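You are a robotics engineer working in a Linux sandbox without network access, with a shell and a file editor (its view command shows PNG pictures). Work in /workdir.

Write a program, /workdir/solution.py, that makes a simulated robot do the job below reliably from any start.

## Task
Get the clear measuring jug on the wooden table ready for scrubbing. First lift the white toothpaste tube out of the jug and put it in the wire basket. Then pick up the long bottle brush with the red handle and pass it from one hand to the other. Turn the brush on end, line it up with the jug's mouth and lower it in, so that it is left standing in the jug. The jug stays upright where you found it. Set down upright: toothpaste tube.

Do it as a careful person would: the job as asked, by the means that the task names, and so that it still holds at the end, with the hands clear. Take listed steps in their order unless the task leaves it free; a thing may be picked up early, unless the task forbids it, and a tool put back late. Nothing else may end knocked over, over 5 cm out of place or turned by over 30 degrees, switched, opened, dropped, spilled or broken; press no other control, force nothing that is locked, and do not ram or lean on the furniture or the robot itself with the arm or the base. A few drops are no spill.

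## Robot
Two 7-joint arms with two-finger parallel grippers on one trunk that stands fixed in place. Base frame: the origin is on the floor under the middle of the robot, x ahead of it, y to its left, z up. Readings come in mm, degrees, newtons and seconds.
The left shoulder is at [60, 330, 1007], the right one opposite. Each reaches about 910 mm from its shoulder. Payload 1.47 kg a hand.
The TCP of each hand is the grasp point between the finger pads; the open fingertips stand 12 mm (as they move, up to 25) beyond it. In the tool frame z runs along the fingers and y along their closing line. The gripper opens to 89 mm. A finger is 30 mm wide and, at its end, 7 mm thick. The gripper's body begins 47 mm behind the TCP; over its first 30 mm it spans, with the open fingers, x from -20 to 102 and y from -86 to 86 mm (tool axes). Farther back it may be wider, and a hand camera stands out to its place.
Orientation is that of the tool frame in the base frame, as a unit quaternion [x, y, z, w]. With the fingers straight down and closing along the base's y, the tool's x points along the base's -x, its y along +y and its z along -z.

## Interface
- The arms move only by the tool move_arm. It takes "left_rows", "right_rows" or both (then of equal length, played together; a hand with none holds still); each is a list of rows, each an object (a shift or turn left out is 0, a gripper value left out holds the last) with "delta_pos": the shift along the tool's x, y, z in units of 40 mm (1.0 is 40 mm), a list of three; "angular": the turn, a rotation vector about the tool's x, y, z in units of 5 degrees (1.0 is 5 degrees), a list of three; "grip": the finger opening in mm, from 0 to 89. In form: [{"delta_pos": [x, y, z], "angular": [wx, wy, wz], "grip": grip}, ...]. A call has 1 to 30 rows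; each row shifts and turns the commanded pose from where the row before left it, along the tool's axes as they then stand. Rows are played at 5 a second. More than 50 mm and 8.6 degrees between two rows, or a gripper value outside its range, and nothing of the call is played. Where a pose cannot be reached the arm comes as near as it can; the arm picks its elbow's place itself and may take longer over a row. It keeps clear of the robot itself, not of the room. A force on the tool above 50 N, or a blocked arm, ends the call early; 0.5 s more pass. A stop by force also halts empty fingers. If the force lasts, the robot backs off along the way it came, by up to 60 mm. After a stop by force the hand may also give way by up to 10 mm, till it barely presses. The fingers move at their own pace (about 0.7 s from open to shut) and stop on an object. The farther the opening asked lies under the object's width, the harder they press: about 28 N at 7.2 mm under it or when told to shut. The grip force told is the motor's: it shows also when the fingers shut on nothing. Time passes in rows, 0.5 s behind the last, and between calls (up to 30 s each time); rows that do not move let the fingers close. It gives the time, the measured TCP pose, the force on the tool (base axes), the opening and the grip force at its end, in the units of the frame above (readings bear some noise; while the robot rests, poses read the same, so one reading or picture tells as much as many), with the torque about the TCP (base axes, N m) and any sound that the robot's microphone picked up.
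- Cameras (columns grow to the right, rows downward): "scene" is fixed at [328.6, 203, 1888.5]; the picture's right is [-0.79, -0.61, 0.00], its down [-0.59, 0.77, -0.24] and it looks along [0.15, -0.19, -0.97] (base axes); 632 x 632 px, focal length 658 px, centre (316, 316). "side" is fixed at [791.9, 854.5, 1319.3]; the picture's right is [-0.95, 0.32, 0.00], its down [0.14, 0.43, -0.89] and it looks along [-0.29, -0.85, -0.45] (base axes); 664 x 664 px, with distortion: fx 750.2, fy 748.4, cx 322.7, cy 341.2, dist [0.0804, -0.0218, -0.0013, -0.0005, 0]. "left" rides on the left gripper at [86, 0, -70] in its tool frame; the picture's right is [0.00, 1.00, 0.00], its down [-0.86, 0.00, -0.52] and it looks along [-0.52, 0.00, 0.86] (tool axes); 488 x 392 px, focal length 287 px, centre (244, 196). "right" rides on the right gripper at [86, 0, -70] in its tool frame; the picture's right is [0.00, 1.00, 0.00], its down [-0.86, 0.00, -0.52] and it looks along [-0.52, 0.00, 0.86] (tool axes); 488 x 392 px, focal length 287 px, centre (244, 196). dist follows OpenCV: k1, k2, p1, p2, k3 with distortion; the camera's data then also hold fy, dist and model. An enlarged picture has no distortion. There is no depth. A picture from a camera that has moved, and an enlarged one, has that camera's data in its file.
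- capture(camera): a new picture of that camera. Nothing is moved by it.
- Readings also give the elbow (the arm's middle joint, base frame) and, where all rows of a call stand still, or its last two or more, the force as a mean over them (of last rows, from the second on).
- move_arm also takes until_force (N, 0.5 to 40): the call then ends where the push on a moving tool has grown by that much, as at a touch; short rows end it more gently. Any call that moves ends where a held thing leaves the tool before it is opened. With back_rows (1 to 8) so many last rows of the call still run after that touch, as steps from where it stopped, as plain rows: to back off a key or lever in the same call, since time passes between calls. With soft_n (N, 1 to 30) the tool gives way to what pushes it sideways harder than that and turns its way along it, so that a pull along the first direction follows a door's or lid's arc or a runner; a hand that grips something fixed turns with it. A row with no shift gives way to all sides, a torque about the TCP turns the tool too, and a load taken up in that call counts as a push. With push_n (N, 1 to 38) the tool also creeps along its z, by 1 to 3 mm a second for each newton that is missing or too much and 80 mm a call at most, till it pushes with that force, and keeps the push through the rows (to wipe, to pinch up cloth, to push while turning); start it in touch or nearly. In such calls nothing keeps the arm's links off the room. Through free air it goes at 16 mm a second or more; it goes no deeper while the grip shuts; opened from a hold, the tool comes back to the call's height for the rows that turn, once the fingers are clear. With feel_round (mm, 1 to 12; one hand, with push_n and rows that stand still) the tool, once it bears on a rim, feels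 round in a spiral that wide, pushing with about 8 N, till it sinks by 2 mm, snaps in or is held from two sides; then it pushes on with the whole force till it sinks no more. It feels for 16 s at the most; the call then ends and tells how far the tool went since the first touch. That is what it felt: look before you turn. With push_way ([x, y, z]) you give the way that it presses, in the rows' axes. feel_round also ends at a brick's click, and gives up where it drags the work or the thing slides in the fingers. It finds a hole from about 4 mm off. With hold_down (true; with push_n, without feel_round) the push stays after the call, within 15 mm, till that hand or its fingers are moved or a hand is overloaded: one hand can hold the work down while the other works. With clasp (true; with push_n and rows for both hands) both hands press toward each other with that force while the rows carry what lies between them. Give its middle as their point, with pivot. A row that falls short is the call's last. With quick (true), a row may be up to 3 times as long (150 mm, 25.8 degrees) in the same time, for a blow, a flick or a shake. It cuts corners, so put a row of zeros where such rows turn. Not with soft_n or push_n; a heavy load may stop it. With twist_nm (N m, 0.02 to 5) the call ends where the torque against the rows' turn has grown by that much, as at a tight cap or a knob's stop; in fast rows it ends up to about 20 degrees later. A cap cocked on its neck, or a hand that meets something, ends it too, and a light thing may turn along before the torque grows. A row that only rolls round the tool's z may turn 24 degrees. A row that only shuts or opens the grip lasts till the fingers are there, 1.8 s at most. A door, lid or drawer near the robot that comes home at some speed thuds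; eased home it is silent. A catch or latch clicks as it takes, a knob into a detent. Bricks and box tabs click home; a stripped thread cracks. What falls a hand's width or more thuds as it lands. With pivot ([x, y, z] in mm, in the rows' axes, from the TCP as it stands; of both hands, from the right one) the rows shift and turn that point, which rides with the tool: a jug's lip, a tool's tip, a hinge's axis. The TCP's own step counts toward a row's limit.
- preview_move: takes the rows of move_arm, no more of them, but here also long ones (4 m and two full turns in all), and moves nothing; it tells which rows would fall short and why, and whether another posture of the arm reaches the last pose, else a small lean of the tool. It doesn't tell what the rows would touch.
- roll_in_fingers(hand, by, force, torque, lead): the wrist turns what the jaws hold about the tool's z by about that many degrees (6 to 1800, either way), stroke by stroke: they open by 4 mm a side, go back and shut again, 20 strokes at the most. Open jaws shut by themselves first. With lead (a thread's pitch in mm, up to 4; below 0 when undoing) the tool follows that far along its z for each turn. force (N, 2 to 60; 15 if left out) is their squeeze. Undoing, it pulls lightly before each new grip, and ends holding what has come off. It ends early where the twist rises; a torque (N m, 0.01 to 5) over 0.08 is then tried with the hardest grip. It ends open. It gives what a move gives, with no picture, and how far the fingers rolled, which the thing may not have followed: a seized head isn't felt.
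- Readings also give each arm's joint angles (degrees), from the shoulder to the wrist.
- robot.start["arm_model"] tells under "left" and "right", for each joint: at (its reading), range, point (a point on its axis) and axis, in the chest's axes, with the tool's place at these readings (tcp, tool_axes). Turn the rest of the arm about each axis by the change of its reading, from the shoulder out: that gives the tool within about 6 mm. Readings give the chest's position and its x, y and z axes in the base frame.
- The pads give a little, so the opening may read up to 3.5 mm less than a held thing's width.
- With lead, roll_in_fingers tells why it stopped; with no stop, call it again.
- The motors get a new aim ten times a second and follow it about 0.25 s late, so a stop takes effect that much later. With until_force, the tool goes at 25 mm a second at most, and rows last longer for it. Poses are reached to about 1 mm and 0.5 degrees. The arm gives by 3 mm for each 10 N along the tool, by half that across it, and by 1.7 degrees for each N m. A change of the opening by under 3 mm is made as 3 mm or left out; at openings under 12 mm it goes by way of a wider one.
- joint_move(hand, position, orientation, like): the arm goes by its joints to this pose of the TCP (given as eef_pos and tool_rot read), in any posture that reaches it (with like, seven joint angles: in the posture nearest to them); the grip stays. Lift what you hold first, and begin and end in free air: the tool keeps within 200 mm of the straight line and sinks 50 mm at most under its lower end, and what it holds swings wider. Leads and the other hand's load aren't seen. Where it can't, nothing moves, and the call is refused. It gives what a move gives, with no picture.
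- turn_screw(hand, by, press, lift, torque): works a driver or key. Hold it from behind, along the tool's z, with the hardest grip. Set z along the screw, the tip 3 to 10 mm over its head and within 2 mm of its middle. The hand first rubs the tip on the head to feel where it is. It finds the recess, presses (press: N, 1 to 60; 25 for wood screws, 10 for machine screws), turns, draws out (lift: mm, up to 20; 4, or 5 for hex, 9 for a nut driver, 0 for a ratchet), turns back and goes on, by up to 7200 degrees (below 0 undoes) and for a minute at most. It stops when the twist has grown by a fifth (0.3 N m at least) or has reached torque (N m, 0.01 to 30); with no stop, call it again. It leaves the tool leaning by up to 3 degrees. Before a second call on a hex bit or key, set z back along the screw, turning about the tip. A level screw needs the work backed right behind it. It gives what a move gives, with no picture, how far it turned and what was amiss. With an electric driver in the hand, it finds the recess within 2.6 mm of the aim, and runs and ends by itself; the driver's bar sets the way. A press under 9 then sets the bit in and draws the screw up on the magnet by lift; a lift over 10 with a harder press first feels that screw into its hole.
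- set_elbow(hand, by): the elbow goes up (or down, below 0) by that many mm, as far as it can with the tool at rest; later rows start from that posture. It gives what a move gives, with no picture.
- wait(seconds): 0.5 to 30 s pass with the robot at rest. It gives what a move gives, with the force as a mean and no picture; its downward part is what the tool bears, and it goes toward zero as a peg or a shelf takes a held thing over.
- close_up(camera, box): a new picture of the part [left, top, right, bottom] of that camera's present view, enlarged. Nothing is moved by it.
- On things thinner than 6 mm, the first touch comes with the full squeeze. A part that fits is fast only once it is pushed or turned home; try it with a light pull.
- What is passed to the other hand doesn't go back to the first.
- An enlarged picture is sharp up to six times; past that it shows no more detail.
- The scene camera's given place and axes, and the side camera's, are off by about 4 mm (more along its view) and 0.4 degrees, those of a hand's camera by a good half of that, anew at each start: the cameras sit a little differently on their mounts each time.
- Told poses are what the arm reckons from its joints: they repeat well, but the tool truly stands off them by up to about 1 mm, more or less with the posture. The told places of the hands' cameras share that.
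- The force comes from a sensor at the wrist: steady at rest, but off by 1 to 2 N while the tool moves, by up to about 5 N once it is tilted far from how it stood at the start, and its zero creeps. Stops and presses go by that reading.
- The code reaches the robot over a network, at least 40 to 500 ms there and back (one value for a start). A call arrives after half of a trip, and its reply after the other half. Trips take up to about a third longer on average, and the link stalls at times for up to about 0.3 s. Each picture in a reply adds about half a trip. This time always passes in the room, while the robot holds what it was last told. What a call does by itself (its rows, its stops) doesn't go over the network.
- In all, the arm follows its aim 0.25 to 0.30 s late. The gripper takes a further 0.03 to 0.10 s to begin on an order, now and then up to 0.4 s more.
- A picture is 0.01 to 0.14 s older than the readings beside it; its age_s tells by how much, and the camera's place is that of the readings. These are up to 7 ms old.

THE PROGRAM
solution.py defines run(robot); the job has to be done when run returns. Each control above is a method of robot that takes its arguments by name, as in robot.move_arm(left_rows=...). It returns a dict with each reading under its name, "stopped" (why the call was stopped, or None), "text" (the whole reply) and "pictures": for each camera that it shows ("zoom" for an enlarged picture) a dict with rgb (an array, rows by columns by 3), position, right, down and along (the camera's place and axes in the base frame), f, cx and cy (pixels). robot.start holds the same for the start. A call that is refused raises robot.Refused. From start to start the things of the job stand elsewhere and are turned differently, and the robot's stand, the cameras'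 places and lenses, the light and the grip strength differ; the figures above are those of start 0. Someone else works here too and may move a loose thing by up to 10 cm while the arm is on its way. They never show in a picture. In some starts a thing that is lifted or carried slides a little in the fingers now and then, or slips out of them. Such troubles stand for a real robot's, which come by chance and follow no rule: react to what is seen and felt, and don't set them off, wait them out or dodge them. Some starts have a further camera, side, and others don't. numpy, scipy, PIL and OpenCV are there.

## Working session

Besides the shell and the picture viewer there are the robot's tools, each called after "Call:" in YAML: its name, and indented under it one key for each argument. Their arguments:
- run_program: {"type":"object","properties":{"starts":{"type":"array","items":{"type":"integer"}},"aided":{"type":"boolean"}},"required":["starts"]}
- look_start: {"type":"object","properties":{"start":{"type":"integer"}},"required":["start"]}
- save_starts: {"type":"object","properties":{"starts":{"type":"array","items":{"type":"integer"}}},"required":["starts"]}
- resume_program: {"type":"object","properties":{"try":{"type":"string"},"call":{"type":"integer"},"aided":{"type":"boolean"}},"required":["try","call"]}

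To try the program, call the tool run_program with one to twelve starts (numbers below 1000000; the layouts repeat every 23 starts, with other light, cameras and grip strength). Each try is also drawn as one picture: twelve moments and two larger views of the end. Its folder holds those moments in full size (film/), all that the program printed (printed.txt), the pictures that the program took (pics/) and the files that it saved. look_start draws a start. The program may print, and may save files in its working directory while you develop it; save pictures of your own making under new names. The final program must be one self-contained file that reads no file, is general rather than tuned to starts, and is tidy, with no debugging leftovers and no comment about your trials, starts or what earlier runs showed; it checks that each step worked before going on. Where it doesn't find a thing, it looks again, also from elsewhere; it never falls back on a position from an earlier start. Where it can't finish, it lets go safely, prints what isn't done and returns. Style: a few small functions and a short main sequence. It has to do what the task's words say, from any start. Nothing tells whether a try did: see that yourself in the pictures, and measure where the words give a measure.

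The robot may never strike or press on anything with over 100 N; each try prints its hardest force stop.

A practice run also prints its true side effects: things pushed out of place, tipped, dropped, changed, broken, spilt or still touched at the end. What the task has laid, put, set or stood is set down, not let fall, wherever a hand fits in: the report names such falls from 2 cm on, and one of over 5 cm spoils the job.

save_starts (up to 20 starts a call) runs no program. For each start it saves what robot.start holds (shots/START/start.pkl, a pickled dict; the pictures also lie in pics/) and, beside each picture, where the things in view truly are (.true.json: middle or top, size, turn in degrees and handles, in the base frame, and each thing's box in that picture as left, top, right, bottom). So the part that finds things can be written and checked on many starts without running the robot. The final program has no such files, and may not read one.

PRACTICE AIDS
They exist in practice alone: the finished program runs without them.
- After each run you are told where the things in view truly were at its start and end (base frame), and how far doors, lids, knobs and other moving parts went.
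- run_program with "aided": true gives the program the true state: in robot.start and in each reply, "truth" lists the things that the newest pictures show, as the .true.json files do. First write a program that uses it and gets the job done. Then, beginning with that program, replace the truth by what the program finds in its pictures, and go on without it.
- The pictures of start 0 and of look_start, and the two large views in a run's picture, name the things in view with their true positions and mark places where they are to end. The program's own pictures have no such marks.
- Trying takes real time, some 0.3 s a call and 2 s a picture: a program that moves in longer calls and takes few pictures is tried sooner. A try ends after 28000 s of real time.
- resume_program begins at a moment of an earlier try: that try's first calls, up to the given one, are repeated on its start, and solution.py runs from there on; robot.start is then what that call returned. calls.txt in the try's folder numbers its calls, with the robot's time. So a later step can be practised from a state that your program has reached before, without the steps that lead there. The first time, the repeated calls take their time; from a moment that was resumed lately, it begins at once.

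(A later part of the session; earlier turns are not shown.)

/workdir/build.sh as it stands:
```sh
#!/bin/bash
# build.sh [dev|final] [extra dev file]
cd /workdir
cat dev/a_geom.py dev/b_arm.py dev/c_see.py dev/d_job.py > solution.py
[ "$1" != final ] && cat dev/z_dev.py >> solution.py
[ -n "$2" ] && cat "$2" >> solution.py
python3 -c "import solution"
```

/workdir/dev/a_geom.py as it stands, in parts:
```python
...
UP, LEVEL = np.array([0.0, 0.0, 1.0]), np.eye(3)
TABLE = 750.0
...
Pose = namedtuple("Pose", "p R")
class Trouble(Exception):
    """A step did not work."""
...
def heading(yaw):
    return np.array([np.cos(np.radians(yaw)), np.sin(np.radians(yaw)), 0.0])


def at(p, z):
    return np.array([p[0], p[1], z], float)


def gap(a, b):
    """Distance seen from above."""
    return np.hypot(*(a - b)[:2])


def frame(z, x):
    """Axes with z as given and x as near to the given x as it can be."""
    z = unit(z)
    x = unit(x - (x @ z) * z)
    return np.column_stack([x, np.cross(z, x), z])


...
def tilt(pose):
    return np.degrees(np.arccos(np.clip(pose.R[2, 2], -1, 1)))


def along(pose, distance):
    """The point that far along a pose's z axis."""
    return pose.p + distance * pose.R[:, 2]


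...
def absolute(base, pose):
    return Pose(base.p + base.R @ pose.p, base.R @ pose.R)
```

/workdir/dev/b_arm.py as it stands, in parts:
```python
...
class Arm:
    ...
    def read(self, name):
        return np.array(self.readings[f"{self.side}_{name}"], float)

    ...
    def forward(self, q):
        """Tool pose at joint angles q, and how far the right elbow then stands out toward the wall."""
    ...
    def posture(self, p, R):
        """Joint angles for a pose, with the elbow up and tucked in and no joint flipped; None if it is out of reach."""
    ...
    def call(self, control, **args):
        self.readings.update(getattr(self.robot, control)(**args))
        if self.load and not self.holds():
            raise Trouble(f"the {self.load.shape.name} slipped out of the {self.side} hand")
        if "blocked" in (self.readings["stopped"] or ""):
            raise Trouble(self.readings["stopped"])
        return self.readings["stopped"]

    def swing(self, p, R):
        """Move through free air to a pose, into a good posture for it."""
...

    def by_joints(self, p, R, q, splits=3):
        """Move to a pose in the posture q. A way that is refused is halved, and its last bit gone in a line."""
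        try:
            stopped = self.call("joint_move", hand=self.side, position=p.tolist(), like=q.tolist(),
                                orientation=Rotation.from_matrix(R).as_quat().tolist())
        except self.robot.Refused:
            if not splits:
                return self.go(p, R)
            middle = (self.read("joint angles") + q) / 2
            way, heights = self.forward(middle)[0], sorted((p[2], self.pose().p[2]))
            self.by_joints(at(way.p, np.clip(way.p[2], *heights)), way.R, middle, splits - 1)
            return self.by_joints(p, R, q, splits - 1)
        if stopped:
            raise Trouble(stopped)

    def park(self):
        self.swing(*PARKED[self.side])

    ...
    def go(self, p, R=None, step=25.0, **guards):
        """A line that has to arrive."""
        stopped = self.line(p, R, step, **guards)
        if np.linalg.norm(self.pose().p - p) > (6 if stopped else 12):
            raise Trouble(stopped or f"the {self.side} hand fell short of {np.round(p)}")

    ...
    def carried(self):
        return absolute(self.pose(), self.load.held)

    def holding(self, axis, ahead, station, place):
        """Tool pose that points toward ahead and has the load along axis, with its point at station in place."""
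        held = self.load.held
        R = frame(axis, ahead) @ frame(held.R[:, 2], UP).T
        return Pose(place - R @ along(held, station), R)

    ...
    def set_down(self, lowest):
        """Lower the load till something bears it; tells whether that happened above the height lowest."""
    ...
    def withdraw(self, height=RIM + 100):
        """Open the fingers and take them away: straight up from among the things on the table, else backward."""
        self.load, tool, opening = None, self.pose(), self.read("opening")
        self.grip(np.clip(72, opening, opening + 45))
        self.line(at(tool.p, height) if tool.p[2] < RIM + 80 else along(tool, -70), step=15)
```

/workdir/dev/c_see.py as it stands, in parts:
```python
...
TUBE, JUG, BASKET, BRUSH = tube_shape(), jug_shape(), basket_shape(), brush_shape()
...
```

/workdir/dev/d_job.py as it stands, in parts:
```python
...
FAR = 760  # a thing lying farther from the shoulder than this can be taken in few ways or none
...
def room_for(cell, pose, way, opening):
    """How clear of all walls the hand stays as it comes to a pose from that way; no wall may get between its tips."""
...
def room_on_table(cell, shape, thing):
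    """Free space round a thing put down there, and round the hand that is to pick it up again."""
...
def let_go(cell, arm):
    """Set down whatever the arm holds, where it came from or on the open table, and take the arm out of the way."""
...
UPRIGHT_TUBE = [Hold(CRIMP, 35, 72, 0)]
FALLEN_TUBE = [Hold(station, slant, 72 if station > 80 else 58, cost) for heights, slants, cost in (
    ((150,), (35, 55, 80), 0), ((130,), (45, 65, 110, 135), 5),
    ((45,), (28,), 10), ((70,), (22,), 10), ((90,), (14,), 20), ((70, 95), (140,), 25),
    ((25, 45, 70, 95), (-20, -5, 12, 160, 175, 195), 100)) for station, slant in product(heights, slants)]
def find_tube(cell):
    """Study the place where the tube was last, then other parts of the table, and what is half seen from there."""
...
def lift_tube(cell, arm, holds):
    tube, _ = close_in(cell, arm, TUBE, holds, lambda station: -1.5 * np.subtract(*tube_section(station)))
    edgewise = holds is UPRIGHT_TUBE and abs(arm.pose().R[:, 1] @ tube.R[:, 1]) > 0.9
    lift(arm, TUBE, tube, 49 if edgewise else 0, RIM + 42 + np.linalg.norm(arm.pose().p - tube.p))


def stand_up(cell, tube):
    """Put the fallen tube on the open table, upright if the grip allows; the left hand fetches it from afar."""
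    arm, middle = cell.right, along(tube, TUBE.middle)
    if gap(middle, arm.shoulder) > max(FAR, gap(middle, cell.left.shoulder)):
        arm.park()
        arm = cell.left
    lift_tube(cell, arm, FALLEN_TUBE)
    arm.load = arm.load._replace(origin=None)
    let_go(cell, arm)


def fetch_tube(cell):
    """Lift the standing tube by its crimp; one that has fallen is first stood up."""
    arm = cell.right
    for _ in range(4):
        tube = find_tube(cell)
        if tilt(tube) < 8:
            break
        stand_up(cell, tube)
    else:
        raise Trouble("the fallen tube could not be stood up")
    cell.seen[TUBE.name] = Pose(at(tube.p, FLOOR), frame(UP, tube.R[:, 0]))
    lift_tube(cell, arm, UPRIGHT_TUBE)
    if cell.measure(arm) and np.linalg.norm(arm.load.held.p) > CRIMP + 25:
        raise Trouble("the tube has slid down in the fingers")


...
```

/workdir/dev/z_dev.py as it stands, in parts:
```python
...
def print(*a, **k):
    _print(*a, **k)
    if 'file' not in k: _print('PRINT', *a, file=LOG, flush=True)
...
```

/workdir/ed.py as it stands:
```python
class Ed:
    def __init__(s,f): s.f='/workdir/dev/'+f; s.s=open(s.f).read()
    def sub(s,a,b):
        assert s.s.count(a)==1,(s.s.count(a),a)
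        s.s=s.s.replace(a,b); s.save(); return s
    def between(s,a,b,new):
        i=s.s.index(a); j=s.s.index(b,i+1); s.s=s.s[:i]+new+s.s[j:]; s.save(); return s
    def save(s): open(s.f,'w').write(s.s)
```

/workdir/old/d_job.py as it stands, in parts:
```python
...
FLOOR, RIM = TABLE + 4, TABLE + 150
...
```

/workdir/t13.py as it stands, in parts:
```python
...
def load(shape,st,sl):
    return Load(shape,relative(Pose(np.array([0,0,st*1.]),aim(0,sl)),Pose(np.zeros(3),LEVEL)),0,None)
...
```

```bash
cd /workdir && python3 - <<'EOF'
from ed import Ed
Ed('b_arm.py').between('    def by_joints(','    def park(','''    def by_joints(self, p, R, q, splits=3):
        """Move to a pose in the posture q. A way that is refused, or on which a load would sag, is gone in halves."""
        middle = (self.read("joint angles") + q) / 2
        way, heights = self.forward(middle)[0], sorted((p[2], self.pose().p[2]))
        if not (splits and self.load and way.p[2] < heights[0] - 12):
            with suppress(self.robot.Refused):
                if self.call("joint_move", hand=self.side, position=p.tolist(), like=q.tolist(),
                             orientation=Rotation.from_matrix(R).as_quat().tolist()):
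                    raise Trouble(self.readings["stopped"])
                return
        if not splits:
            return self.go(p, R)
        self.by_joints(at(way.p, np.clip(way.p[2], *heights)), way.R, middle, splits - 1)
        self.by_joints(p, R, q, splits - 1)

''')
Ed('d_job.py').between('def stand_up(','    else:\n        raise Trouble("the fallen tube could','''def astray(cell, tube):
    """Whether the tube has left the jug for a place that only the left hand reaches well."""
    middle = along(tube, TUBE.middle)
    far = gap(middle, cell.right.shoulder) > max(FAR, gap(middle, cell.left.shoulder))
    return far and gap(middle, cell.seen[JUG.name].p) > 60


def put_in_the_open(cell, arm):
    lift_tube(cell, arm, FALLEN_TUBE)
    arm.load = arm.load._replace(origin=None)
    let_go(cell, arm)


def fetch_tube(cell):
    """Lift the standing tube by its crimp; one that has fallen is first stood up on the open table."""
    arm = cell.right
    for _ in range(4):
        tube = find_tube(cell)
        if astray(cell, tube):
            arm.park()
            put_in_the_open(cell, cell.left)
        elif tilt(tube) > 8:
            put_in_the_open(cell, arm)
        else:
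            break
''')
EOF
cat > dev/x6.py <<'EOF'

import os
_fetch = fetch_tube
DONE = []
def fetch_tube(cell):
    if DONE: return _fetch(cell)
    arm = cell.left; rng = np.random.default_rng(int.from_bytes(os.urandom(4), 'little'))
    _fetch(cell); DONE.append(1)
    cell.right.load = cell.right.load._replace(origin=None); let_go(cell, cell.right)
    tube = find_tube(cell); cell.right.park()
    cell.seen[TUBE.name] = Pose(at(tube.p, FLOOR), frame(UP, tube.R[:, 0]))
    lift_tube(cell, arm, UPRIGHT_TUBE); arm.load = arm.load._replace(origin=None)
    jug = cell.seen[JUG.name].p; stand = rng.random() < 0.25
    for _ in range(3000):
        place = np.array([rng.uniform(jug[0] - 230, jug[0] + 10), rng.uniform(100, 480), TABLE + 30]); yaw = rng.uniform(0, 360)
        pose = arm.holding(UP, heading(rng.uniform(-40, 20)), 0, at(place, TABLE)) if stand else arm.holding(heading(yaw), -UP, 90, place)
        if gap(place, cell.right.shoulder) > 770 and room_on_table(cell, TUBE, absolute(pose, arm.load.held)) > 40 and pose.R[2, 2] < -0.4 and room_for(cell, Pose(pose.p + 15 * UP, pose.R), UP, 72) > 10 and arm.posture(*pose) is not None and arm.posture(at(pose.p, 1085), pose.R) is not None: break
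    else: raise Trouble('no test place')
    arm.swing(at(pose.p, 1085), pose.R)
    arm.go(pose.p + 50 * UP, pose.R); arm.set_down(TABLE + 12); cell.seen[TUBE.name] = arm.carried(); arm.withdraw(); arm.park()
    print('LAID', place.round(), 'standing' if stand else round(yaw))
    return _fetch(cell)
def move_brush(cell): pass
EOF
./build.sh dev dev/x6.py; awk 'length>120' dev/[a-d]_*.py
```

```text
(no output)
```

Call:
run_program:
  starts: [8,5,16,1,17,11,2,9]
  aided: true

```text
start 8: the program ran to its end; ended at 226 s after 140 calls; force stops 0; side effects: none; picture: runs/046_start8/film.png
truly, at the start (base frame, mm): toothpaste tube middle [730.0, 2.0, 836.0], turned -90.0 degrees; basket top [506.0, -266.0, 755.0], turned 94.0 degrees; bottle brush middle [475.0, 255.0, 782.0], turned -100.0 degrees; measuring jug middle [730.0, -13.0, 822.0], turned -90.0 degrees; wire basket middle [506.0, -266.0, 825.0], turned 94.0 degrees
truly, at the end (base frame, mm): toothpaste tube middle [556.0, -265.0, 837.0], turned -83.0 degrees; basket top [506.0, -266.0, 755.0], turned 94.0 degrees; bottle brush middle [475.0, 256.0, 782.0], turned -100.0 degrees; measuring jug middle [730.0, -13.0, 822.0], turned -90.0 degrees; wire basket middle [506.0, -266.0, 825.0], turned 94.0 degrees; navy bottle lid middle [994.0, -224.0, 922.0], turned to -0.0 degrees (shut 0.0, open 150.0); wet wipe middle [878.0, -186.0, 759.0], its own corners [[890.0, -167.0, 756.0], [925.0, -145.0, 753.0], [830.0, -233.0, 772.0], [838.0, -245.0, 750.0]], 27% lying open
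truly, parts that move: navy bottle lid turns from 0 (shut) to 150 (open) degrees: -0 at the start, -0 to -0 on the way, -0 at the end; navy bottle lid turns from 0 (shut) to 150 (open) degrees: -0 at the start, -0 to -0 on the way, -0 at the end; cream bottle lid turns from 0 (shut) to 150 (open) degrees: -0 at the start, -0 to -0 on the way, -0 at the end; yellow bottle lid turns from 0 (shut) to 150 (open) degrees: -0 at the start, -0 to -0 on the way, -0 at the end; navy bottle lid turns from 0 (shut) to 150 (open) degrees: -0 at the start, -0 to -0 on the way, -0 at the end
LAID [607. 349. 780.] 264
Done.

start 5: the program ran to its end; ended at 215 s after 129 calls; force stops 0; side effects: none; picture: runs/046_start5/film.png
truly, at the start (base frame, mm): toothpaste tube middle [780.0, 96.0, 836.0], turned -90.0 degrees; basket top [595.0, -286.0, 755.0], turned 64.0 degrees; bottle brush middle [608.0, 226.0, 782.0], turned 174.0 degrees; measuring jug middle [780.0, 81.0, 822.0], turned -90.0 degrees; wire basket middle [595.0, -286.0, 825.0], turned 64.0 degrees
truly, at the end (base frame, mm): toothpaste tube middle [628.0, -302.0, 837.0], turned -87.0 degrees; basket top [595.0, -286.0, 755.0], turned 64.0 degrees; bottle brush middle [608.0, 226.0, 782.0], turned 174.0 degrees; measuring jug middle [780.0, 81.0, 822.0], turned -90.0 degrees; wire basket middle [595.0, -286.0, 825.0], turned 64.0 degrees; wet wipe middle [928.0, -186.0, 759.0], its own corners [[940.0, -167.0, 756.0], [975.0, -145.0, 753.0], [880.0, -233.0, 772.0], [888.0, -245.0, 750.0]], 27% lying open; navy bottle lid middle [1045.0, -130.0, 922.0], turned to -0.0 degrees (shut 0.0, open 150.0)
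truly, parts that move: navy bottle lid turns from 0 (shut) to 150 (open) degrees: -0 at the start, -0 to -0 on the way, -0 at the end; navy bottle lid turns from 0 (shut) to 150 (open) degrees: -0 at the start, -0 to -0 on the way, -0 at the end; cream bottle lid turns from 0 (shut) to 150 (open) degrees: -0 at the start, -0 to -0 on the way, -0 at the end; yellow bottle lid turns from 0 (shut) to 150 (open) degrees: -0 at the start, -0 to -0 on the way, -0 at the end; navy bottle lid turns from 0 (shut) to 150 (open) degrees: -0 at the start, -0 to -0 on the way, -0 at the end
LAID [556. 424. 780.] standing
Done.

start 16: the program ran to its end; ended at 921 s after 592 calls; force stops 0; side effects: none; picture: runs/046_start16/film.png
truly, at the start (base frame, mm): toothpaste tube middle [730.0, 32.0, 836.0], turned -90.0 degrees; basket top [601.0, -350.0, 755.0], turned 179.0 degrees; bottle brush middle [622.0, 354.0, 782.0], turned 81.0 degrees; measuring jug middle [730.0, 17.0, 822.0], turned -90.0 degrees; wire basket middle [601.0, -350.0, 825.0], turned 179.0 degrees
truly, at the end (base frame, mm): toothpaste tube middle [614.0, -350.0, 837.0], turned 88.0 degrees; basket top [601.0, -350.0, 755.0], turned 179.0 degrees; bottle brush middle [622.0, 354.0, 782.0], turned 81.0 degrees; measuring jug middle [730.0, 19.0, 822.0], turned -92.0 degrees; wire basket middle [601.0, -350.0, 825.0], turned 179.0 degrees; navy bottle lid middle [994.0, -194.0, 922.0], turned to -0.0 degrees (shut 0.0, open 150.0); fresh wet wipe middle [932.0, -333.0, 775.0], its own corners [[862.0, -383.0, 766.0], [862.0, -383.0, 767.0], [1017.0, -351.0, 776.0], [1017.0, -351.0, 776.0]], 54% lying open; wet wipes pack middle [926.0, -329.0, 768.0]; wipe pile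 middle [935.0, -331.0, 762.0], turned -80.0 degrees
truly, parts that move: navy bottle lid turns from 0 (shut) to 150 (open) degrees: -0 at the start, -0 to -0 on the way, -0 at the end; navy bottle lid turns from 0 (shut) to 150 (open) degrees: -0 at the start, -0 to -0 on the way, -0 at the end; cream bottle lid turns from 0 (shut) to 150 (open) degrees: -0 at the start, -0 to -0 on the way, -0 at the end; yellow bottle lid turns from 0 (shut) to 150 (open) degrees: -0 at the start, -0 to -0 on the way, -0 at the end; navy bottle lid turns from 0 (shut) to 150 (open) degrees: -0 at the start, -0 to -0 on the way, -0 at the end
move_tube: the toothpaste tube was not seen where it had been
move_tube: the toothpaste tube slipped out of the right hand
move_tube: the toothpaste tube slipped out of the right hand
move_tube: the toothpaste tube slipped out of the right hand
move_tube: the toothpaste tube slipped out of the right hand
move_tube: stopped (right hand): the arm was blocked (forearm on something outside); the commanded pose is now the measured one
move_tube: stopped (right hand): the arm was blocked (forearm on something outside); the commanded pose is now the measured one
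move_tube: the toothpaste tube slipped out of the right hand
move_tube: the toothpaste tube slipped out of the right hand
move_tube: the toothpaste tube slipped out of the right hand
move_tube: the toothpaste tube slipped out of the right hand
Done.

start 1: the program ran to its end; ended at 155 s after 104 calls; force stops 0; side effects: none; picture: runs/046_start1/film.png
truly, at the start (base frame, mm): toothpaste tube middle [680.0, -5.0, 836.0], turned -90.0 degrees; basket top [566.0, -420.0, 755.0], turned 103.0 degrees; bottle brush middle [609.0, 288.0, 782.0], turned -175.0 degrees; measuring jug middle [680.0, -20.0, 822.0], turned -90.0 degrees
truly, at the end (base frame, mm): toothpaste tube middle [599.0, -410.0, 837.0], turned -99.0 degrees; basket top [566.0, -420.0, 755.0], turned 103.0 degrees; bottle brush middle [609.0, 288.0, 782.0], turned -175.0 degrees; measuring jug middle [680.0, -20.0, 822.0], turned -90.0 degrees; wire basket middle [566.0, -420.0, 825.0], turned 103.0 degrees; navy bottle lid middle [944.0, -231.0, 922.0], turned to -0.0 degrees (shut 0.0, open 150.0); fresh wet wipe middle [882.0, -433.0, 775.0], its own corners [[812.0, -483.0, 766.0], [812.0, -483.0, 767.0], [967.0, -451.0, 776.0], [967.0, -451.0, 776.0]], 54% lying open; wet wipes pack middle [876.0, -429.0, 768.0]; wipe pile middle [885.0, -431.0, 762.0], turned -80.0 degrees; navy bottle middle [945.0, -231.0, 834.0], turned -86.0 degrees
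truly, parts that move: navy bottle lid turns from 0 (shut) to 150 (open) degrees: -0 at the start, -0 to -0 on the way, -0 at the end; navy bottle lid turns from 0 (shut) to 150 (open) degrees: -0 at the start, -0 to -0 on the way, -0 at the end; cream bottle lid turns from 0 (shut) to 150 (open) degrees: -0 at the start, -0 to -0 on the way, -0 at the end; yellow bottle lid turns from 0 (shut) to 150 (open) degrees: -0 at the start, -0 to -0 on the way, -0 at the end; navy bottle lid turns from 0 (shut) to 150 (open) degrees: -0 at the start, -0 to -0 on the way, -0 at the end
move_tube: the toothpaste tube slipped out of the left hand
Done.

start 17: the program ran to its end; ended at 293 s after 208 calls; force stops 0; side effects: none; picture: runs/046_start17/film.png
truly, at the start (base frame, mm): toothpaste tube middle [780.0, -13.0, 836.0], turned -90.0 degrees; basket top [650.0, -402.0, 755.0], turned 8.0 degrees; bottle brush middle [677.0, 269.0, 782.0], turned 27.0 degrees; measuring jug middle [780.0, -28.0, 822.0], turned -90.0 degrees
truly, at the end (base frame, mm): toothpaste tube middle [648.0, -405.0, 837.0], turned -97.0 degrees; basket top [650.0, -403.0, 755.0], turned 8.0 degrees; bottle brush middle [677.0, 269.0, 782.0], turned 27.0 degrees; measuring jug middle [780.0, -28.0, 822.0], turned -90.0 degrees; wire basket middle [650.0, -403.0, 825.0], turned 8.0 degrees
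truly, parts that move: navy bottle lid turns from 0 (shut) to 150 (open) degrees: -0 at the start, -0 to -0 on the way, -0 at the end; navy bottle lid turns from 0 (shut) to 150 (open) degrees: -0 at the start, -0 to -0 on the way, -0 at the end; cream bottle lid turns from 0 (shut) to 150 (open) degrees: -0 at the start, -0 to -0 on the way, -0 at the end; yellow bottle lid turns from 0 (shut) to 150 (open) degrees: -0 at the start, -0 to -0 on the way, -0 at the end; navy bottle lid turns from 0 (shut) to 150 (open) degrees: -0 at the start, -0 to -0 on the way, -0 at the end
move_tube: the left hand fell short of [ 626. -160. 1094.]
Done.

start 11: the program ran to its end; ended at 276 s after 193 calls; force stops 0; side effects: none; picture: runs/046_start11/film.png
truly, at the start (base frame, mm): toothpaste tube middle [730.0, 9.0, 836.0], turned -90.0 degrees; basket top [583.0, -437.0, 755.0], turned 157.0 degrees; bottle brush middle [524.0, 228.0, 782.0], turned 48.0 degrees; measuring jug middle [730.0, -6.0, 822.0], turned -90.0 degrees
truly, at the end (base frame, mm): toothpaste tube middle [600.0, -441.0, 837.0], turned -103.0 degrees; basket top [583.0, -437.0, 755.0], turned 157.0 degrees; bottle brush middle [524.0, 228.0, 782.0], turned 48.0 degrees; measuring jug middle [730.0, -6.0, 822.0], turned -90.0 degrees; wire basket middle [583.0, -437.0, 825.0], turned 157.0 degrees; fresh wet wipe middle [932.0, -433.0, 775.0], its own corners [[862.0, -483.0, 766.0], [862.0, -483.0, 767.0], [1017.0, -451.0, 776.0], [1017.0, -451.0, 776.0]], 54% lying open; wet wipes pack middle [926.0, -429.0, 768.0]; wipe pile middle [935.0, -431.0, 762.0], turned -80.0 degrees; navy bottle lid middle [994.0, -217.0, 922.0], turned to -0.0 degrees (shut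 0.0, open 150.0)
truly, parts that move: navy bottle lid turns from 0 (shut) to 150 (open) degrees: -0 at the start, -0 to -0 on the way, -0 at the end; navy bottle lid turns from 0 (shut) to 150 (open) degrees: -0 at the start, -0 to -0 on the way, -0 at the end; cream bottle lid turns from 0 (shut) to 150 (open) degrees: -0 at the start, -0 to -0 on the way, -0 at the end; yellow bottle lid turns from 0 (shut) to 150 (open) degrees: -0 at the start, -0 to -0 on the way, -0 at the end; navy bottle lid turns from 0 (shut) to 150 (open) degrees: -0 at the start, -0 to -0 on the way, -0 at the end
move_tube: the left hand fell short of [ 596. -156. 1091.]
move_tube: stopped (left hand): the arm was blocked (hand on the other arm); the commanded pose is now the measured one
Done.

start 2: the program ran to its end; ended at 631 s after 365 calls; force stops 0; side effects: none; picture: runs/046_start2/film.png
truly, at the start (base frame, mm): toothpaste tube middle [730.0, 119.0, 836.0], turned -90.0 degrees; basket top [536.0, -222.0, 755.0], turned -171.0 degrees; bottle brush middle [514.0, 156.0, 782.0], turned 82.0 degrees; measuring jug middle [730.0, 104.0, 822.0], turned -90.0 degrees; wire basket middle [536.0, -222.0, 825.0], turned -171.0 degrees
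truly, at the end (base frame, mm): toothpaste tube middle [569.0, -215.0, 837.0], turned -79.0 degrees; basket top [536.0, -222.0, 755.0], turned -171.0 degrees; bottle brush middle [514.0, 156.0, 782.0], turned 82.0 degrees; measuring jug middle [730.0, 104.0, 822.0], turned -90.0 degrees; wire basket middle [536.0, -222.0, 825.0], turned -171.0 degrees; navy bottle lid middle [995.0, -107.0, 922.0], turned to -0.0 degrees (shut 0.0, open 150.0); wet wipe middle [878.0, -136.0, 759.0], its own corners [[890.0, -117.0, 756.0], [925.0, -95.0, 753.0], [830.0, -183.0, 772.0], [838.0, -195.0, 750.0]], 27% lying open
truly, parts that move: cream bottle lid turns from 0 (shut) to 150 (open) degrees: -0 at the start, -0 to -0 on the way, -0 at the end; yellow bottle lid turns from 0 (shut) to 150 (open) degrees: -0 at the start, -0 to -0 on the way, -0 at the end; navy bottle lid turns from 0 (shut) to 150 (open) degrees: -0 at the start, -0 to -0 on the way, -0 at the end; navy bottle lid turns from 0 (shut) to 150 (open) degrees: -0 at the start, -0 to -0 on the way, -0 at the end; navy bottle lid turns from 0 (shut) to 150 (open) degrees: -0 at the start, -0 to -0 on the way, -0 at the end
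LAID [661. 412. 780.] standing
move_tube: the toothpaste tube slipped out of the left hand
move_tube: the toothpaste tube slipped out of the left hand
move_tube: the toothpaste tube slipped out of the left hand
move_tube: the toothpaste tube slipped out of the right hand
move_tube: the toothpaste tube slipped out of the right hand
Done.

start 9: the program ran to its end; ended at 166 s after 115 calls; force stops 0; side effects: none; picture: runs/046_start9/film.png
truly, at the start (base frame, mm): toothpaste tube middle [780.0, 71.0, 836.0], turned -90.0 degrees; basket top [620.0, -336.0, 755.0], turned -107.0 degrees; bottle brush middle [620.0, 190.0, 782.0], turned 89.0 degrees; measuring jug middle [780.0, 56.0, 822.0], turned -90.0 degrees; wire basket middle [620.0, -336.0, 825.0], turned -107.0 degrees
truly, at the end (base frame, mm): toothpaste tube middle [584.0, -329.0, 837.0], turned -92.0 degrees; basket top [620.0, -336.0, 755.0], turned -107.0 degrees; bottle brush middle [620.0, 190.0, 782.0], turned 89.0 degrees; measuring jug middle [780.0, 56.0, 822.0], turned -90.0 degrees; wire basket middle [620.0, -336.0, 825.0], turned -107.0 degrees
truly, parts that move: navy bottle lid turns from 0 (shut) to 150 (open) degrees: -0 at the start, -0 to -0 on the way, -0 at the end; navy bottle lid turns from 0 (shut) to 150 (open) degrees: -0 at the start, -0 to -0 on the way, -0 at the end; cream bottle lid turns from 0 (shut) to 150 (open) degrees: -0 at the start, -0 to -0 on the way, -0 at the end; yellow bottle lid turns from 0 (shut) to 150 (open) degrees: -0 at the start, -0 to -0 on the way, -0 at the end
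move_tube: the left hand fell short of [ 665.  -74. 1092.]
Done.
```

```bash
cd /workdir && sed -E "s/  +/ /g; s/\[ /[/g; s/stopped in row [0-9]+ \((left|right) hand\): the force.*/TOUCH/" runs/046_start16/log.txt | grep -vE "jug left|brush left|asket right|^wait" > /tmp/l16; n=$(grep -n "forearm" /tmp/l16 | head -1 | cut -d: -f1); sed -n "$((n-9)),$((n+3))p" /tmp/l16 | cut -c1-260; echo ...; n=$(grep -n "PRINT.*forearm" /tmp/l16 | tail -1 | cut -d: -f1); sed -n "$((n-7)),$((n+3))p" /tmp/l16 | cut -c1-260; echo; grep -hE "leant|blocked" runs/046_start*/log.txt | grep -v PRINT | sed -E "s/  +/ /g" | cut -c1-300
```

```text
join R t396 [494 -58 970] y35 p35 F [0.1 0.2 -0.6] op 72.0 0.1 q [30 -5 -3 154 -18 -24 11] out140 
SPOT#41 tube right t396 0.92/0.93 ok p [570 -7 754] tilt 0 (true 0) err [-2 -1 4] 0deg
move R t398 [537 -31 934] y35 p35 F [-0.1 0.1 -0.5] op 72.0 0.1 q [30 10 -2 145 -13 -30 7] out111 
SPOT#42 tube right t398 0.82/0.81 ok p [570 -7 754] tilt 0 (true 0) err [-2 -1 4] 0deg
move R t402 [570 -7 903] y35 p35 F [0.3 0.4 -0.6] op 72.0 0.0 q [31 20 -2 136 -11 -32 6] out74 
move R t404 [571 -7 903] y35 p35 F [0.1 0.1 -0.6] op 55.6 24.4 q [30 20 -2 136 -11 -31 6] out54 
move R t406 [570 -7 1032] y36 p35 F [0.5 0.4 -1. ] op 49.7 0.0 q [-28 6 52 127 -60 -8 49] out126 stopped in row 7 (right hand): the held thing left the tool; the commanded pose ['heard: thud']
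PRINT move_tube: the toothpaste tube slipped out of the right hand
move R t407 [570 -7 1032] y35 p35 F [0.2 0.3 -0.6] op 72.4 0.1 q [-28 6 52 127 -60 -8 49] out126 
move R t409 [542 -27 1056] y35 p35 F [0.6 -0.2 -0.3] op 72.4 0.0 q [-84 14 109 131 -71 1 54] out179 stopped in row 5 (right hand): the arm was blocked (forearm on something outside ['the right forearm leant on something, up to 42 N']
move L t411 [446 329 1134] y-70 p-5 F [-0.1 -0.1 0.3] op 88.7 0.0 q [54 -70 -72 142 37 52 -101] out0 ['the right forearm leant on something, up to 7 N']
join L t413 [430 470 1200] y-20 p50 F [0.3 -0.3 -0.1] op 88.7 0.1 q [0 -39 -24 124 13 63 -46] out0 ['the right forearm leant on something, up to 7 N']
join L t415 [480 259 1200] y-5 p48 F [0.3 -0.3 0.1] op 88.7 0.2 q [4 -39 5 131 0 46 5] out0 ['the right forearm leant on something, up to 6 N']
...
SPOT#55 tube right t500 0.81/0.81 ok p [572 -6 754] tilt 0 (true 0) err [-1 -1 4] 1deg
move R t504 [572 -6 904] y36 p35 F [0.2 0.5 -0.2] op 71.6 0.0 q [32 20 -4 135 -13 -31 8] out73 
move R t506 [572 -6 904] y36 p35 F [0.3 0.3 -0.6] op 55.6 24.2 q [32 20 -4 135 -13 -31 8] out53 
move R t508 [572 -6 1093] y36 p35 F [0.6 0.5 -1.9] op 55.6 24.2 q [-68 16 99 123 -54 7 38] out174 
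SPOT#56 tube left t508 0.97/0.97 ok p [577 -3 937] tilt 1 (true 0) err [2 2 -2] 1deg
CHOSE cost 4 room 35 [613. -349. 910.] z [80.8 -2.7 -58.8] x [58.8 -2. 80.9] 0.2s
join R t511 [582 -22 1092] y32 p40 F [0.1 0.2 -2.1] op 55.6 24.6 q [-70 16 101 122 -46 14 30] out173 stopped (right hand): the arm was blocked (forearm on something outside); the co ['the right forearm leant on something, up to 65 N']
PRINT move_tube: stopped (right hand): the arm was blocked (forearm on something outside); the commanded pose is now the measured one
move L t513 [453 335 1134] y-70 p-5 F [0.3 -0.2 0. ] op 88.7 0.1 q [56 -69 -73 140 37 53 -101] out0 
join L t515 [430 470 1200] y-20 p50 F [0.5 -0.2 0.1] op 88.7 0.0 q [0 -39 -24 124 12 63 -46] out0 
move R t516 [582 -22 1092] y32 p39 F [0.2 0.4 -1.9] op 55.6 24.4 q [-70 16 101 122 -46 14 30] out172 

move L t102 [ 556 -165 1040] y18 p40 F [ 19.3 -12. -8.8] op 71.5 0.1 q [ 80 40 -35 71 -30 62 80] out0 ['left hand out of reach, approached as far as the arm can: row 5 (row 5: the arm would meet the other arm; short by 10.0 mm and 0.0 degrees)', 'the left wrist leant on something, up to 16 N']
join L t102 [ 556 -165 1040] y18 p40 F [ 19.3 -12. -8.8] op 71.5 0.1 q [ 80 40 -35 71 -30 62 80] out0 ['left hand out of reach, approached as far as the arm can: row 5 (row 5: the arm would meet the other arm; short by 10.0 mm and 0.0 degrees)', 'the left wrist leant on something, up to 16 N']
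join L t102 [ 556 -165 1040] y18 p40 F [ 19.3 -12. -8.8] op 71.5 0.1 q [ 80 40 -35 71 -30 62 80] out0 ['left hand out of reach, approached as far as the arm can: row 5 (row 5: the arm would meet the other arm; short by 10.0 mm and 0.0 degrees)', 'the left wrist leant on something, up to 16 N']
join L t102 [ 556 -165 1040] y18 p40 F [ 19.3 -12. -8.8] op 71.5 0.1 q [ 80 40 -35 71 -30 62 80] out0 ['left hand out of reach, approached as far as the arm can: row 5 (row 5: the arm would meet the other arm; short by 10.0 mm and 0.0 degrees)', 'the left wrist leant on something, up to 16 N']
join L t102 [ 556 -165 1040] y18 p40 F [ 19.3 -12. -8.8] op 71.5 0.1 q [ 80 40 -35 71 -30 62 80] out0 ['left hand out of reach, approached as far as the arm can: row 5 (row 5: the arm would meet the other arm; short by 10.0 mm and 0.0 degrees)', 'the left wrist leant on something, up to 16 N']
join L t105 [ 579 -85 1035] y33 p34 F [9.7 9.6 1.5] op 71.5 0.0 q [ 78 38 -34 75 -38 70 72] out0 stopped (left hand): the arm was blocked (hand on the other arm); the commanded ['the left wrist leant on something, up to 33 N']
move R t107 [ 507 -197 1201] y16 p45 F [-0.5 0.1 -0.6] op 72.5 0.0 q [ 9 -32 6 128 6 39 -4] out149 ['the left wrist leant on something, up to 6 N']
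move R t409 [ 542 -27 1056] y35 p35 F [ 0.6 -0.2 -0.3] op 72.4 0.0 q [-84 14 109 131 -71 1 54] out179 stopped in row 5 (right hand): the arm was blocked (forearm on something outside ['the right forearm leant on something, up to 42 N']
move L t411 [ 446 329 1134] y-70 p-5 F [-0.1 -0.1 0.3] op 88.7 0.0 q [ 54 -70 -72 142 37 52 -101] out0 ['the right forearm leant on something, up to 7 N']
join L t413 [ 430 470 1200] y-20 p50 F [ 0.3 -0.3 -0.1] op 88.7 0.1 q [ 0 -39 -24 124 13 63 -46] out0 ['the right forearm leant on something, up to 7 N']
join L t415 [ 480 259 1200] y-5 p48 F [ 0.3 -0.3 0.1] op 88.7 0.2 q [ 4 -39 5 131 0 46 5] out0 ['the right forearm leant on something, up to 6 N']
join L t420 [ 430 470 1200] y-20 p50 F [ 0.1 -0.5 -0.3] op 88.7 0.0 q [ -2 -38 -24 124 14 63 -47] out0 ['the right forearm leant on something, up to 5 N']
join R t450 [ 580 -18 1092] y33 p38 F [ 0.4 0.1 -2.5] op 55.6 24.1 q [-70 15 101 123 -47 11 32] out173 stopped (right hand): the arm was blocked (forearm on something outside); the co ['the right forearm leant on something, up to 50 N']
join R t511 [ 582 -22 1092] y32 p40 F [ 0.1 0.2 -2.1] op 55.6 24.6 q [-70 16 101 122 -46 14 30] out173 stopped (right hand): the arm was blocked (forearm on something outside); the co ['the right forearm leant on something, up to 65 N']
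move R t745 [ 566 -136 1128] y23 p35 F [ 0.3 0.3 -0.8] op 72.4 0.0 q [ 41 -19 -21 136 -19 8 14] out181 stopped in row 5 (right hand): the arm was blocked (forearm on something outside ['the right forearm leant on something, up to 14 N']
move L t748 [ 416 389 1134] y-70 p-5 F [ 0. -0.6 0.3] op 88.7 0.0 q [ 44 -62 -75 137 39 69 -104] out0 ['the right forearm leant on something, up to 16 N']
join L t750 [ 430 470 1201] y-20 p50 F [ 0. -0.4 0.2] op 88.7 0.0 q [ -2 -38 -23 123 14 63 -47] out0 ['the right forearm leant on something, up to 16 N']
join L t753 [ 480 260 1200] y-5 p48 F [ 0.2 -0.7 0.1] op 88.7 0.1 q [ 4 -38 5 131 0 46 4] out0 ['the right forearm leant on something, up to 17 N']
join L t758 [ 430 470 1199] y-20 p50 F [-0.3 -0.7 0.1] op 88.7 0.0 q [ -2 -38 -23 124 14 63 -47] out0 ['the right forearm leant on something, up to 21 N']
join R t761 [ 520 -250 1250] y5 p62 F [ 0.6 0.2 -0.5] op 72.4 0.1 q [ 7 -18 4 99 -2 71 5] out172 ['the right forearm leant on something, up to 14 N']
```

```bash
cd /workdir && cat > t_elb.py <<'EOF'
import re,glob,numpy as np,collections
np.set_printoptions(precision=0,suppress=True,linewidth=200)
rows=[]; n=0
for f in sorted(glob.glob('runs/0[34]*/log.txt')):
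    if int(f[5:8])<31: continue
    prev=None
    for l in open(f):
        m=re.match(r'(move|join|wait) R t(\d+) \[([^]]*)\] y(-?\d+) p(-?\d+).* op ([\d.]+) ([\d.]+) q \[([^]]*)\] out(-?\d+)',l)
        if not m: continue
        q=np.array(m[8].split(),float); p=np.array(m[3].split(),float)
        if m[1]=='move' and prev is not None and np.linalg.norm(p-prev[1])>30:
            n+=1
            rows.append((f[5:-8],int(m[2]),prev[1],p,int(m[4]),int(m[5]),prev[0],q,int(m[9]),float(m[6]),'leant' in l))
        prev=q,p
print(n)
bad=[r for r in rows if r[8]>160]
print(len(bad))
for r in bad: print(r[0][:3]+r[0][9:],r[1],r[2].astype(int),(r[3]-r[2]).astype(int),'y%d p%d'%r[4:6],r[6][[2,3,4,5]].astype(int),r[7][[2,3,4,5]].astype(int),r[8],r[9],'LEANT'*r[10])
EOF
python3 t_elb.py | sed -E 's/  +/ /g; s/\[ /[/g' | head -90
```

```text
1366
11
031126 67 [593 -440 974] [1 0 -68] y-12 p38 [5 147 -2 -16] [5 148 1 -30] 162 55.0 
032109 353 [652 -399 981] [1 0 -71] y-7 p38 [6 136 7 -14] [6 137 5 -26] 161 55.7 
032112 166 [516 -31 970] [65 41 -143] y33 p61 [-75 129 -14 24] [-129 112 -73 25] 170 58.0 
034141 148 [621 -212 904] [1 0 167] y14 p35 [1 143 -5 -34] [-46 134 -39 -2] 172 48.7 
034141 151 [622 -212 1071] [-56 -13 41] y14 p35 [-46 134 -39 -2] [-35 139 -46 10] 219 71.7 
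0461 121 [541 -131 904] [1 2 188] y22 p35 [25 153 8 -38] [-8 144 -19 1] 164 55.6 
04611 262 [595 -442 982] [2 0 -73] y-12 p35 [3 147 -1 -21] [3 148 1 -35] 163 55.5 
04616 409 [570 -7 1032] [-28 -20 24] y35 p35 [52 127 -60 -8] [109 131 -71 1] 179 72.4 LEANT
04616 447 [572 -5 904] [0 -1 188] y36 p35 [-3 135 -11 -31] [98 123 -55 7] 175 55.6 
04616 508 [572 -6 904] [0 0 189] y36 p35 [-4 135 -13 -31] [99 123 -54 7] 174 55.6 
04616 745 [607 -111 1096] [-41 -25 32] y23 p35 [-26 131 -13 1] [-21 136 -19 8] 181 72.4 LEANT
```

```bash
cd /workdir && cat >> t_elb.py <<'EOF'
print('--- lifts of the upright tube')
seen=set()
for r in sorted(rows,key=lambda r:(round(r[2][0]/20),r[2][1])):
    d=r[3]-r[2]
    if 53<r[9]<58 and d[2]>120 and r[2][2]>880:
        key=(round(r[2][0]/20),round(r[2][1]/25),round(r[4]/8),round(r[6][4]/30))
        if key in seen: continue
        seen.add(key)
        print(r[2][:2].astype(int),'y%d b%d'%(r[4],np.degrees(np.arctan2(r[2][1]+330,r[2][0]-60))),r[6][:6].astype(int),r[7][:6].astype(int),r[8],'z%d'%r[3][2])
EOF
python3 t_elb.py | sed -E 's/  +/ /g; s/\[ /[/g' | sed -n '/---/,$p'
```

```text
--- lifts of the upright tube
[509 19] y38 b37 [36 15 1 144 -1 -34] [47 -11 -10 136 -8 0] 132 z1093
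[520 -32] y17 b32 [-74 -32 107 147 -7 -28] [-17 -23 49 138 -4 5] 63 z1093
[529 21] y39 b36 [35 16 2 110 0 40] [34 10 2 88 0 69] 61 z1093
[541 -131] y22 b22 [0 10 25 153 8 -38] [28 -20 -8 144 -19 1] 164 z1092
[546 -17] y27 b32 [27 18 14 140 25 -34] [26 4 16 102 148 -24] 74 z1092
[541 20] y-33 b36 [67 28 -16 103 -57 60] [67 17 -15 91 -53 76] -12 z1092
[541 50] y38 b38 [36 21 4 134 3 -30] [81 -3 -44 126 -17 1] 105 z1092
[568 -99] y25 b24 [24 14 0 146 -2 -35] [36 -13 -13 138 -11 0] 152 z1091
[569 -71] y27 b26 [28 16 -1 143 1 -34] [14 -10 14 135 13 0] 117 z1092
[569 -11] y33 b32 [33 19 -2 137 -4 -31] [-35 -11 70 125 52 6] 98 z1094
[568 83] y19 b39 [50 33 6 109 70 -33] [39 26 21 77 120 -44] -25 z1092
[574 -42] y15 b29 [38 21 6 133 45 -35] [39 8 5 100 129 -31] 53 z1092
[572 -6] y36 b32 [32 20 -4 135 -13 -31] [-68 16 99 123 -54 7] 174 z1093
[572 172] y46 b44 [42 35 1 110 -4 -19] [37 17 8 103 -4 5] 27 z1092
[606 -95] y23 b23 [21 18 2 138 1 -31] [22 -6 1 130 2 1] 122 z1092
[600 -66] y27 b26 [23 19 2 137 -2 -31] [-18 -5 47 127 29 2] 105 z1092
[603 -5] y31 b30 [28 23 2 130 -1 -28] [32 1 -1 123 0 1] 97 z1092
[601 24] y17 b33 [46 29 1 117 56 -30] [36 21 13 82 128 -36] 10 z1092
[600 25] y-30 b33 [66 35 -24 95 -54 53] [67 23 -22 84 -49 67] -28 z1092
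[604 170] y42 b42 [44 38 -1 104 -1 -17] [42 21 0 97 -1 7] 12 z1092
[617 -282] y4 b4 [3 14 3 146 5 -34] [-15 -13 22 137 20 0] 134 z1092
[625 -212] y17 b11 [10 17 -4 141 -17 -33] [8 3 -4 101 -152 -24] 134 z1093
[634 182] y47 b41 [32 43 12 95 -4 -13] [29 28 15 88 -3 10] 15 z1090
[659 -74] y26 b23 [20 26 1 126 -9 -26] [-18 7 41 118 -6 2] 122 z1091
[681 -2] y-2 b27 [38 31 -9 100 -88 23] [33 17 -1 95 -58 33] 52 z1092
[730 5] y0 b26 [70 54 -51 97 7 0] [72 37 -56 87 2 21] -57 z1092
[729 5] y0 b26 [42 40 -19 89 -75 15] [34 26 -6 84 -50 30] 34 z1091
[729 32] y-1 b28 [71 56 -52 92 2 4] [70 40 -53 81 -2 25] -65 z1093
[729 60] y0 b30 [58 49 -35 84 -44 13] [51 34 -23 74 -34 32] -21 z1091
[729 60] y-1 b30 [70 57 -50 87 -3 8] [68 42 -49 75 -5 28] -70 z1092
[727 75] y0 b31 [70 57 -50 85 -4 9] [67 42 -48 74 -6 29] -71 z1092
[728 92] y0 b32 [66 57 -46 80 -13 12] [62 43 -40 68 -12 32] -67 z1092
[730 100] y1 b32 [65 57 -44 78 -18 13] [60 43 -37 66 -15 33] -65 z1093
[729 119] y1 b33 [65 59 -43 74 -17 15] [60 46 -37 61 -14 35] -73 z1092
[728 138] y1 b35 [63 61 -40 68 -19 20] [58 50 -34 53 -16 40] -79 z1092
[728 184] y15 b37 [58 68 -35 48 -20 32] [50 51 -20 47 -15 35] -69 z1094
[731 4] y0 b26 [70 53 -50 97 8 0] [72 37 -56 87 3 20] -56 z1093
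[731 28] y0 b28 [69 54 -50 93 1 3] [70 38 -52 83 -3 23] -57 z1091
[732 96] y-3 b32 [68 60 -48 77 -10 16] [63 46 -44 64 -9 36] -79 z1092
[732 190] y13 b37 [56 71 -33 42 -20 36] [49 56 -20 40 -16 38] -75 z1092
[778 -11] y-2 b23 [60 57 -46 86 6 3] [60 42 -48 76 2 24] -48 z1092
[780 -8] y-1 b24 [50 51 -35 82 -38 7] [42 36 -22 73 -29 28] 2 z1092
[782 27] y0 b26 [58 59 -43 78 -2 7] [54 44 -40 66 -3 28] -47 z1094
[782 46] y0 b27 [58 60 -43 74 -3 10] [54 47 -40 62 -4 31] -54 z1090
[780 72] y-1 b29 [58 63 -43 68 -9 16] [52 51 -37 53 -8 36] -61 z1091
[782 91] y-1 b30 [54 64 -37 61 -18 20] [48 55 -29 42 -14 42] -58 z1090
[780 92] y0 b30 [56 64 -40 63 -12 18] [50 54 -33 45 -9 40] -61 z1092
```

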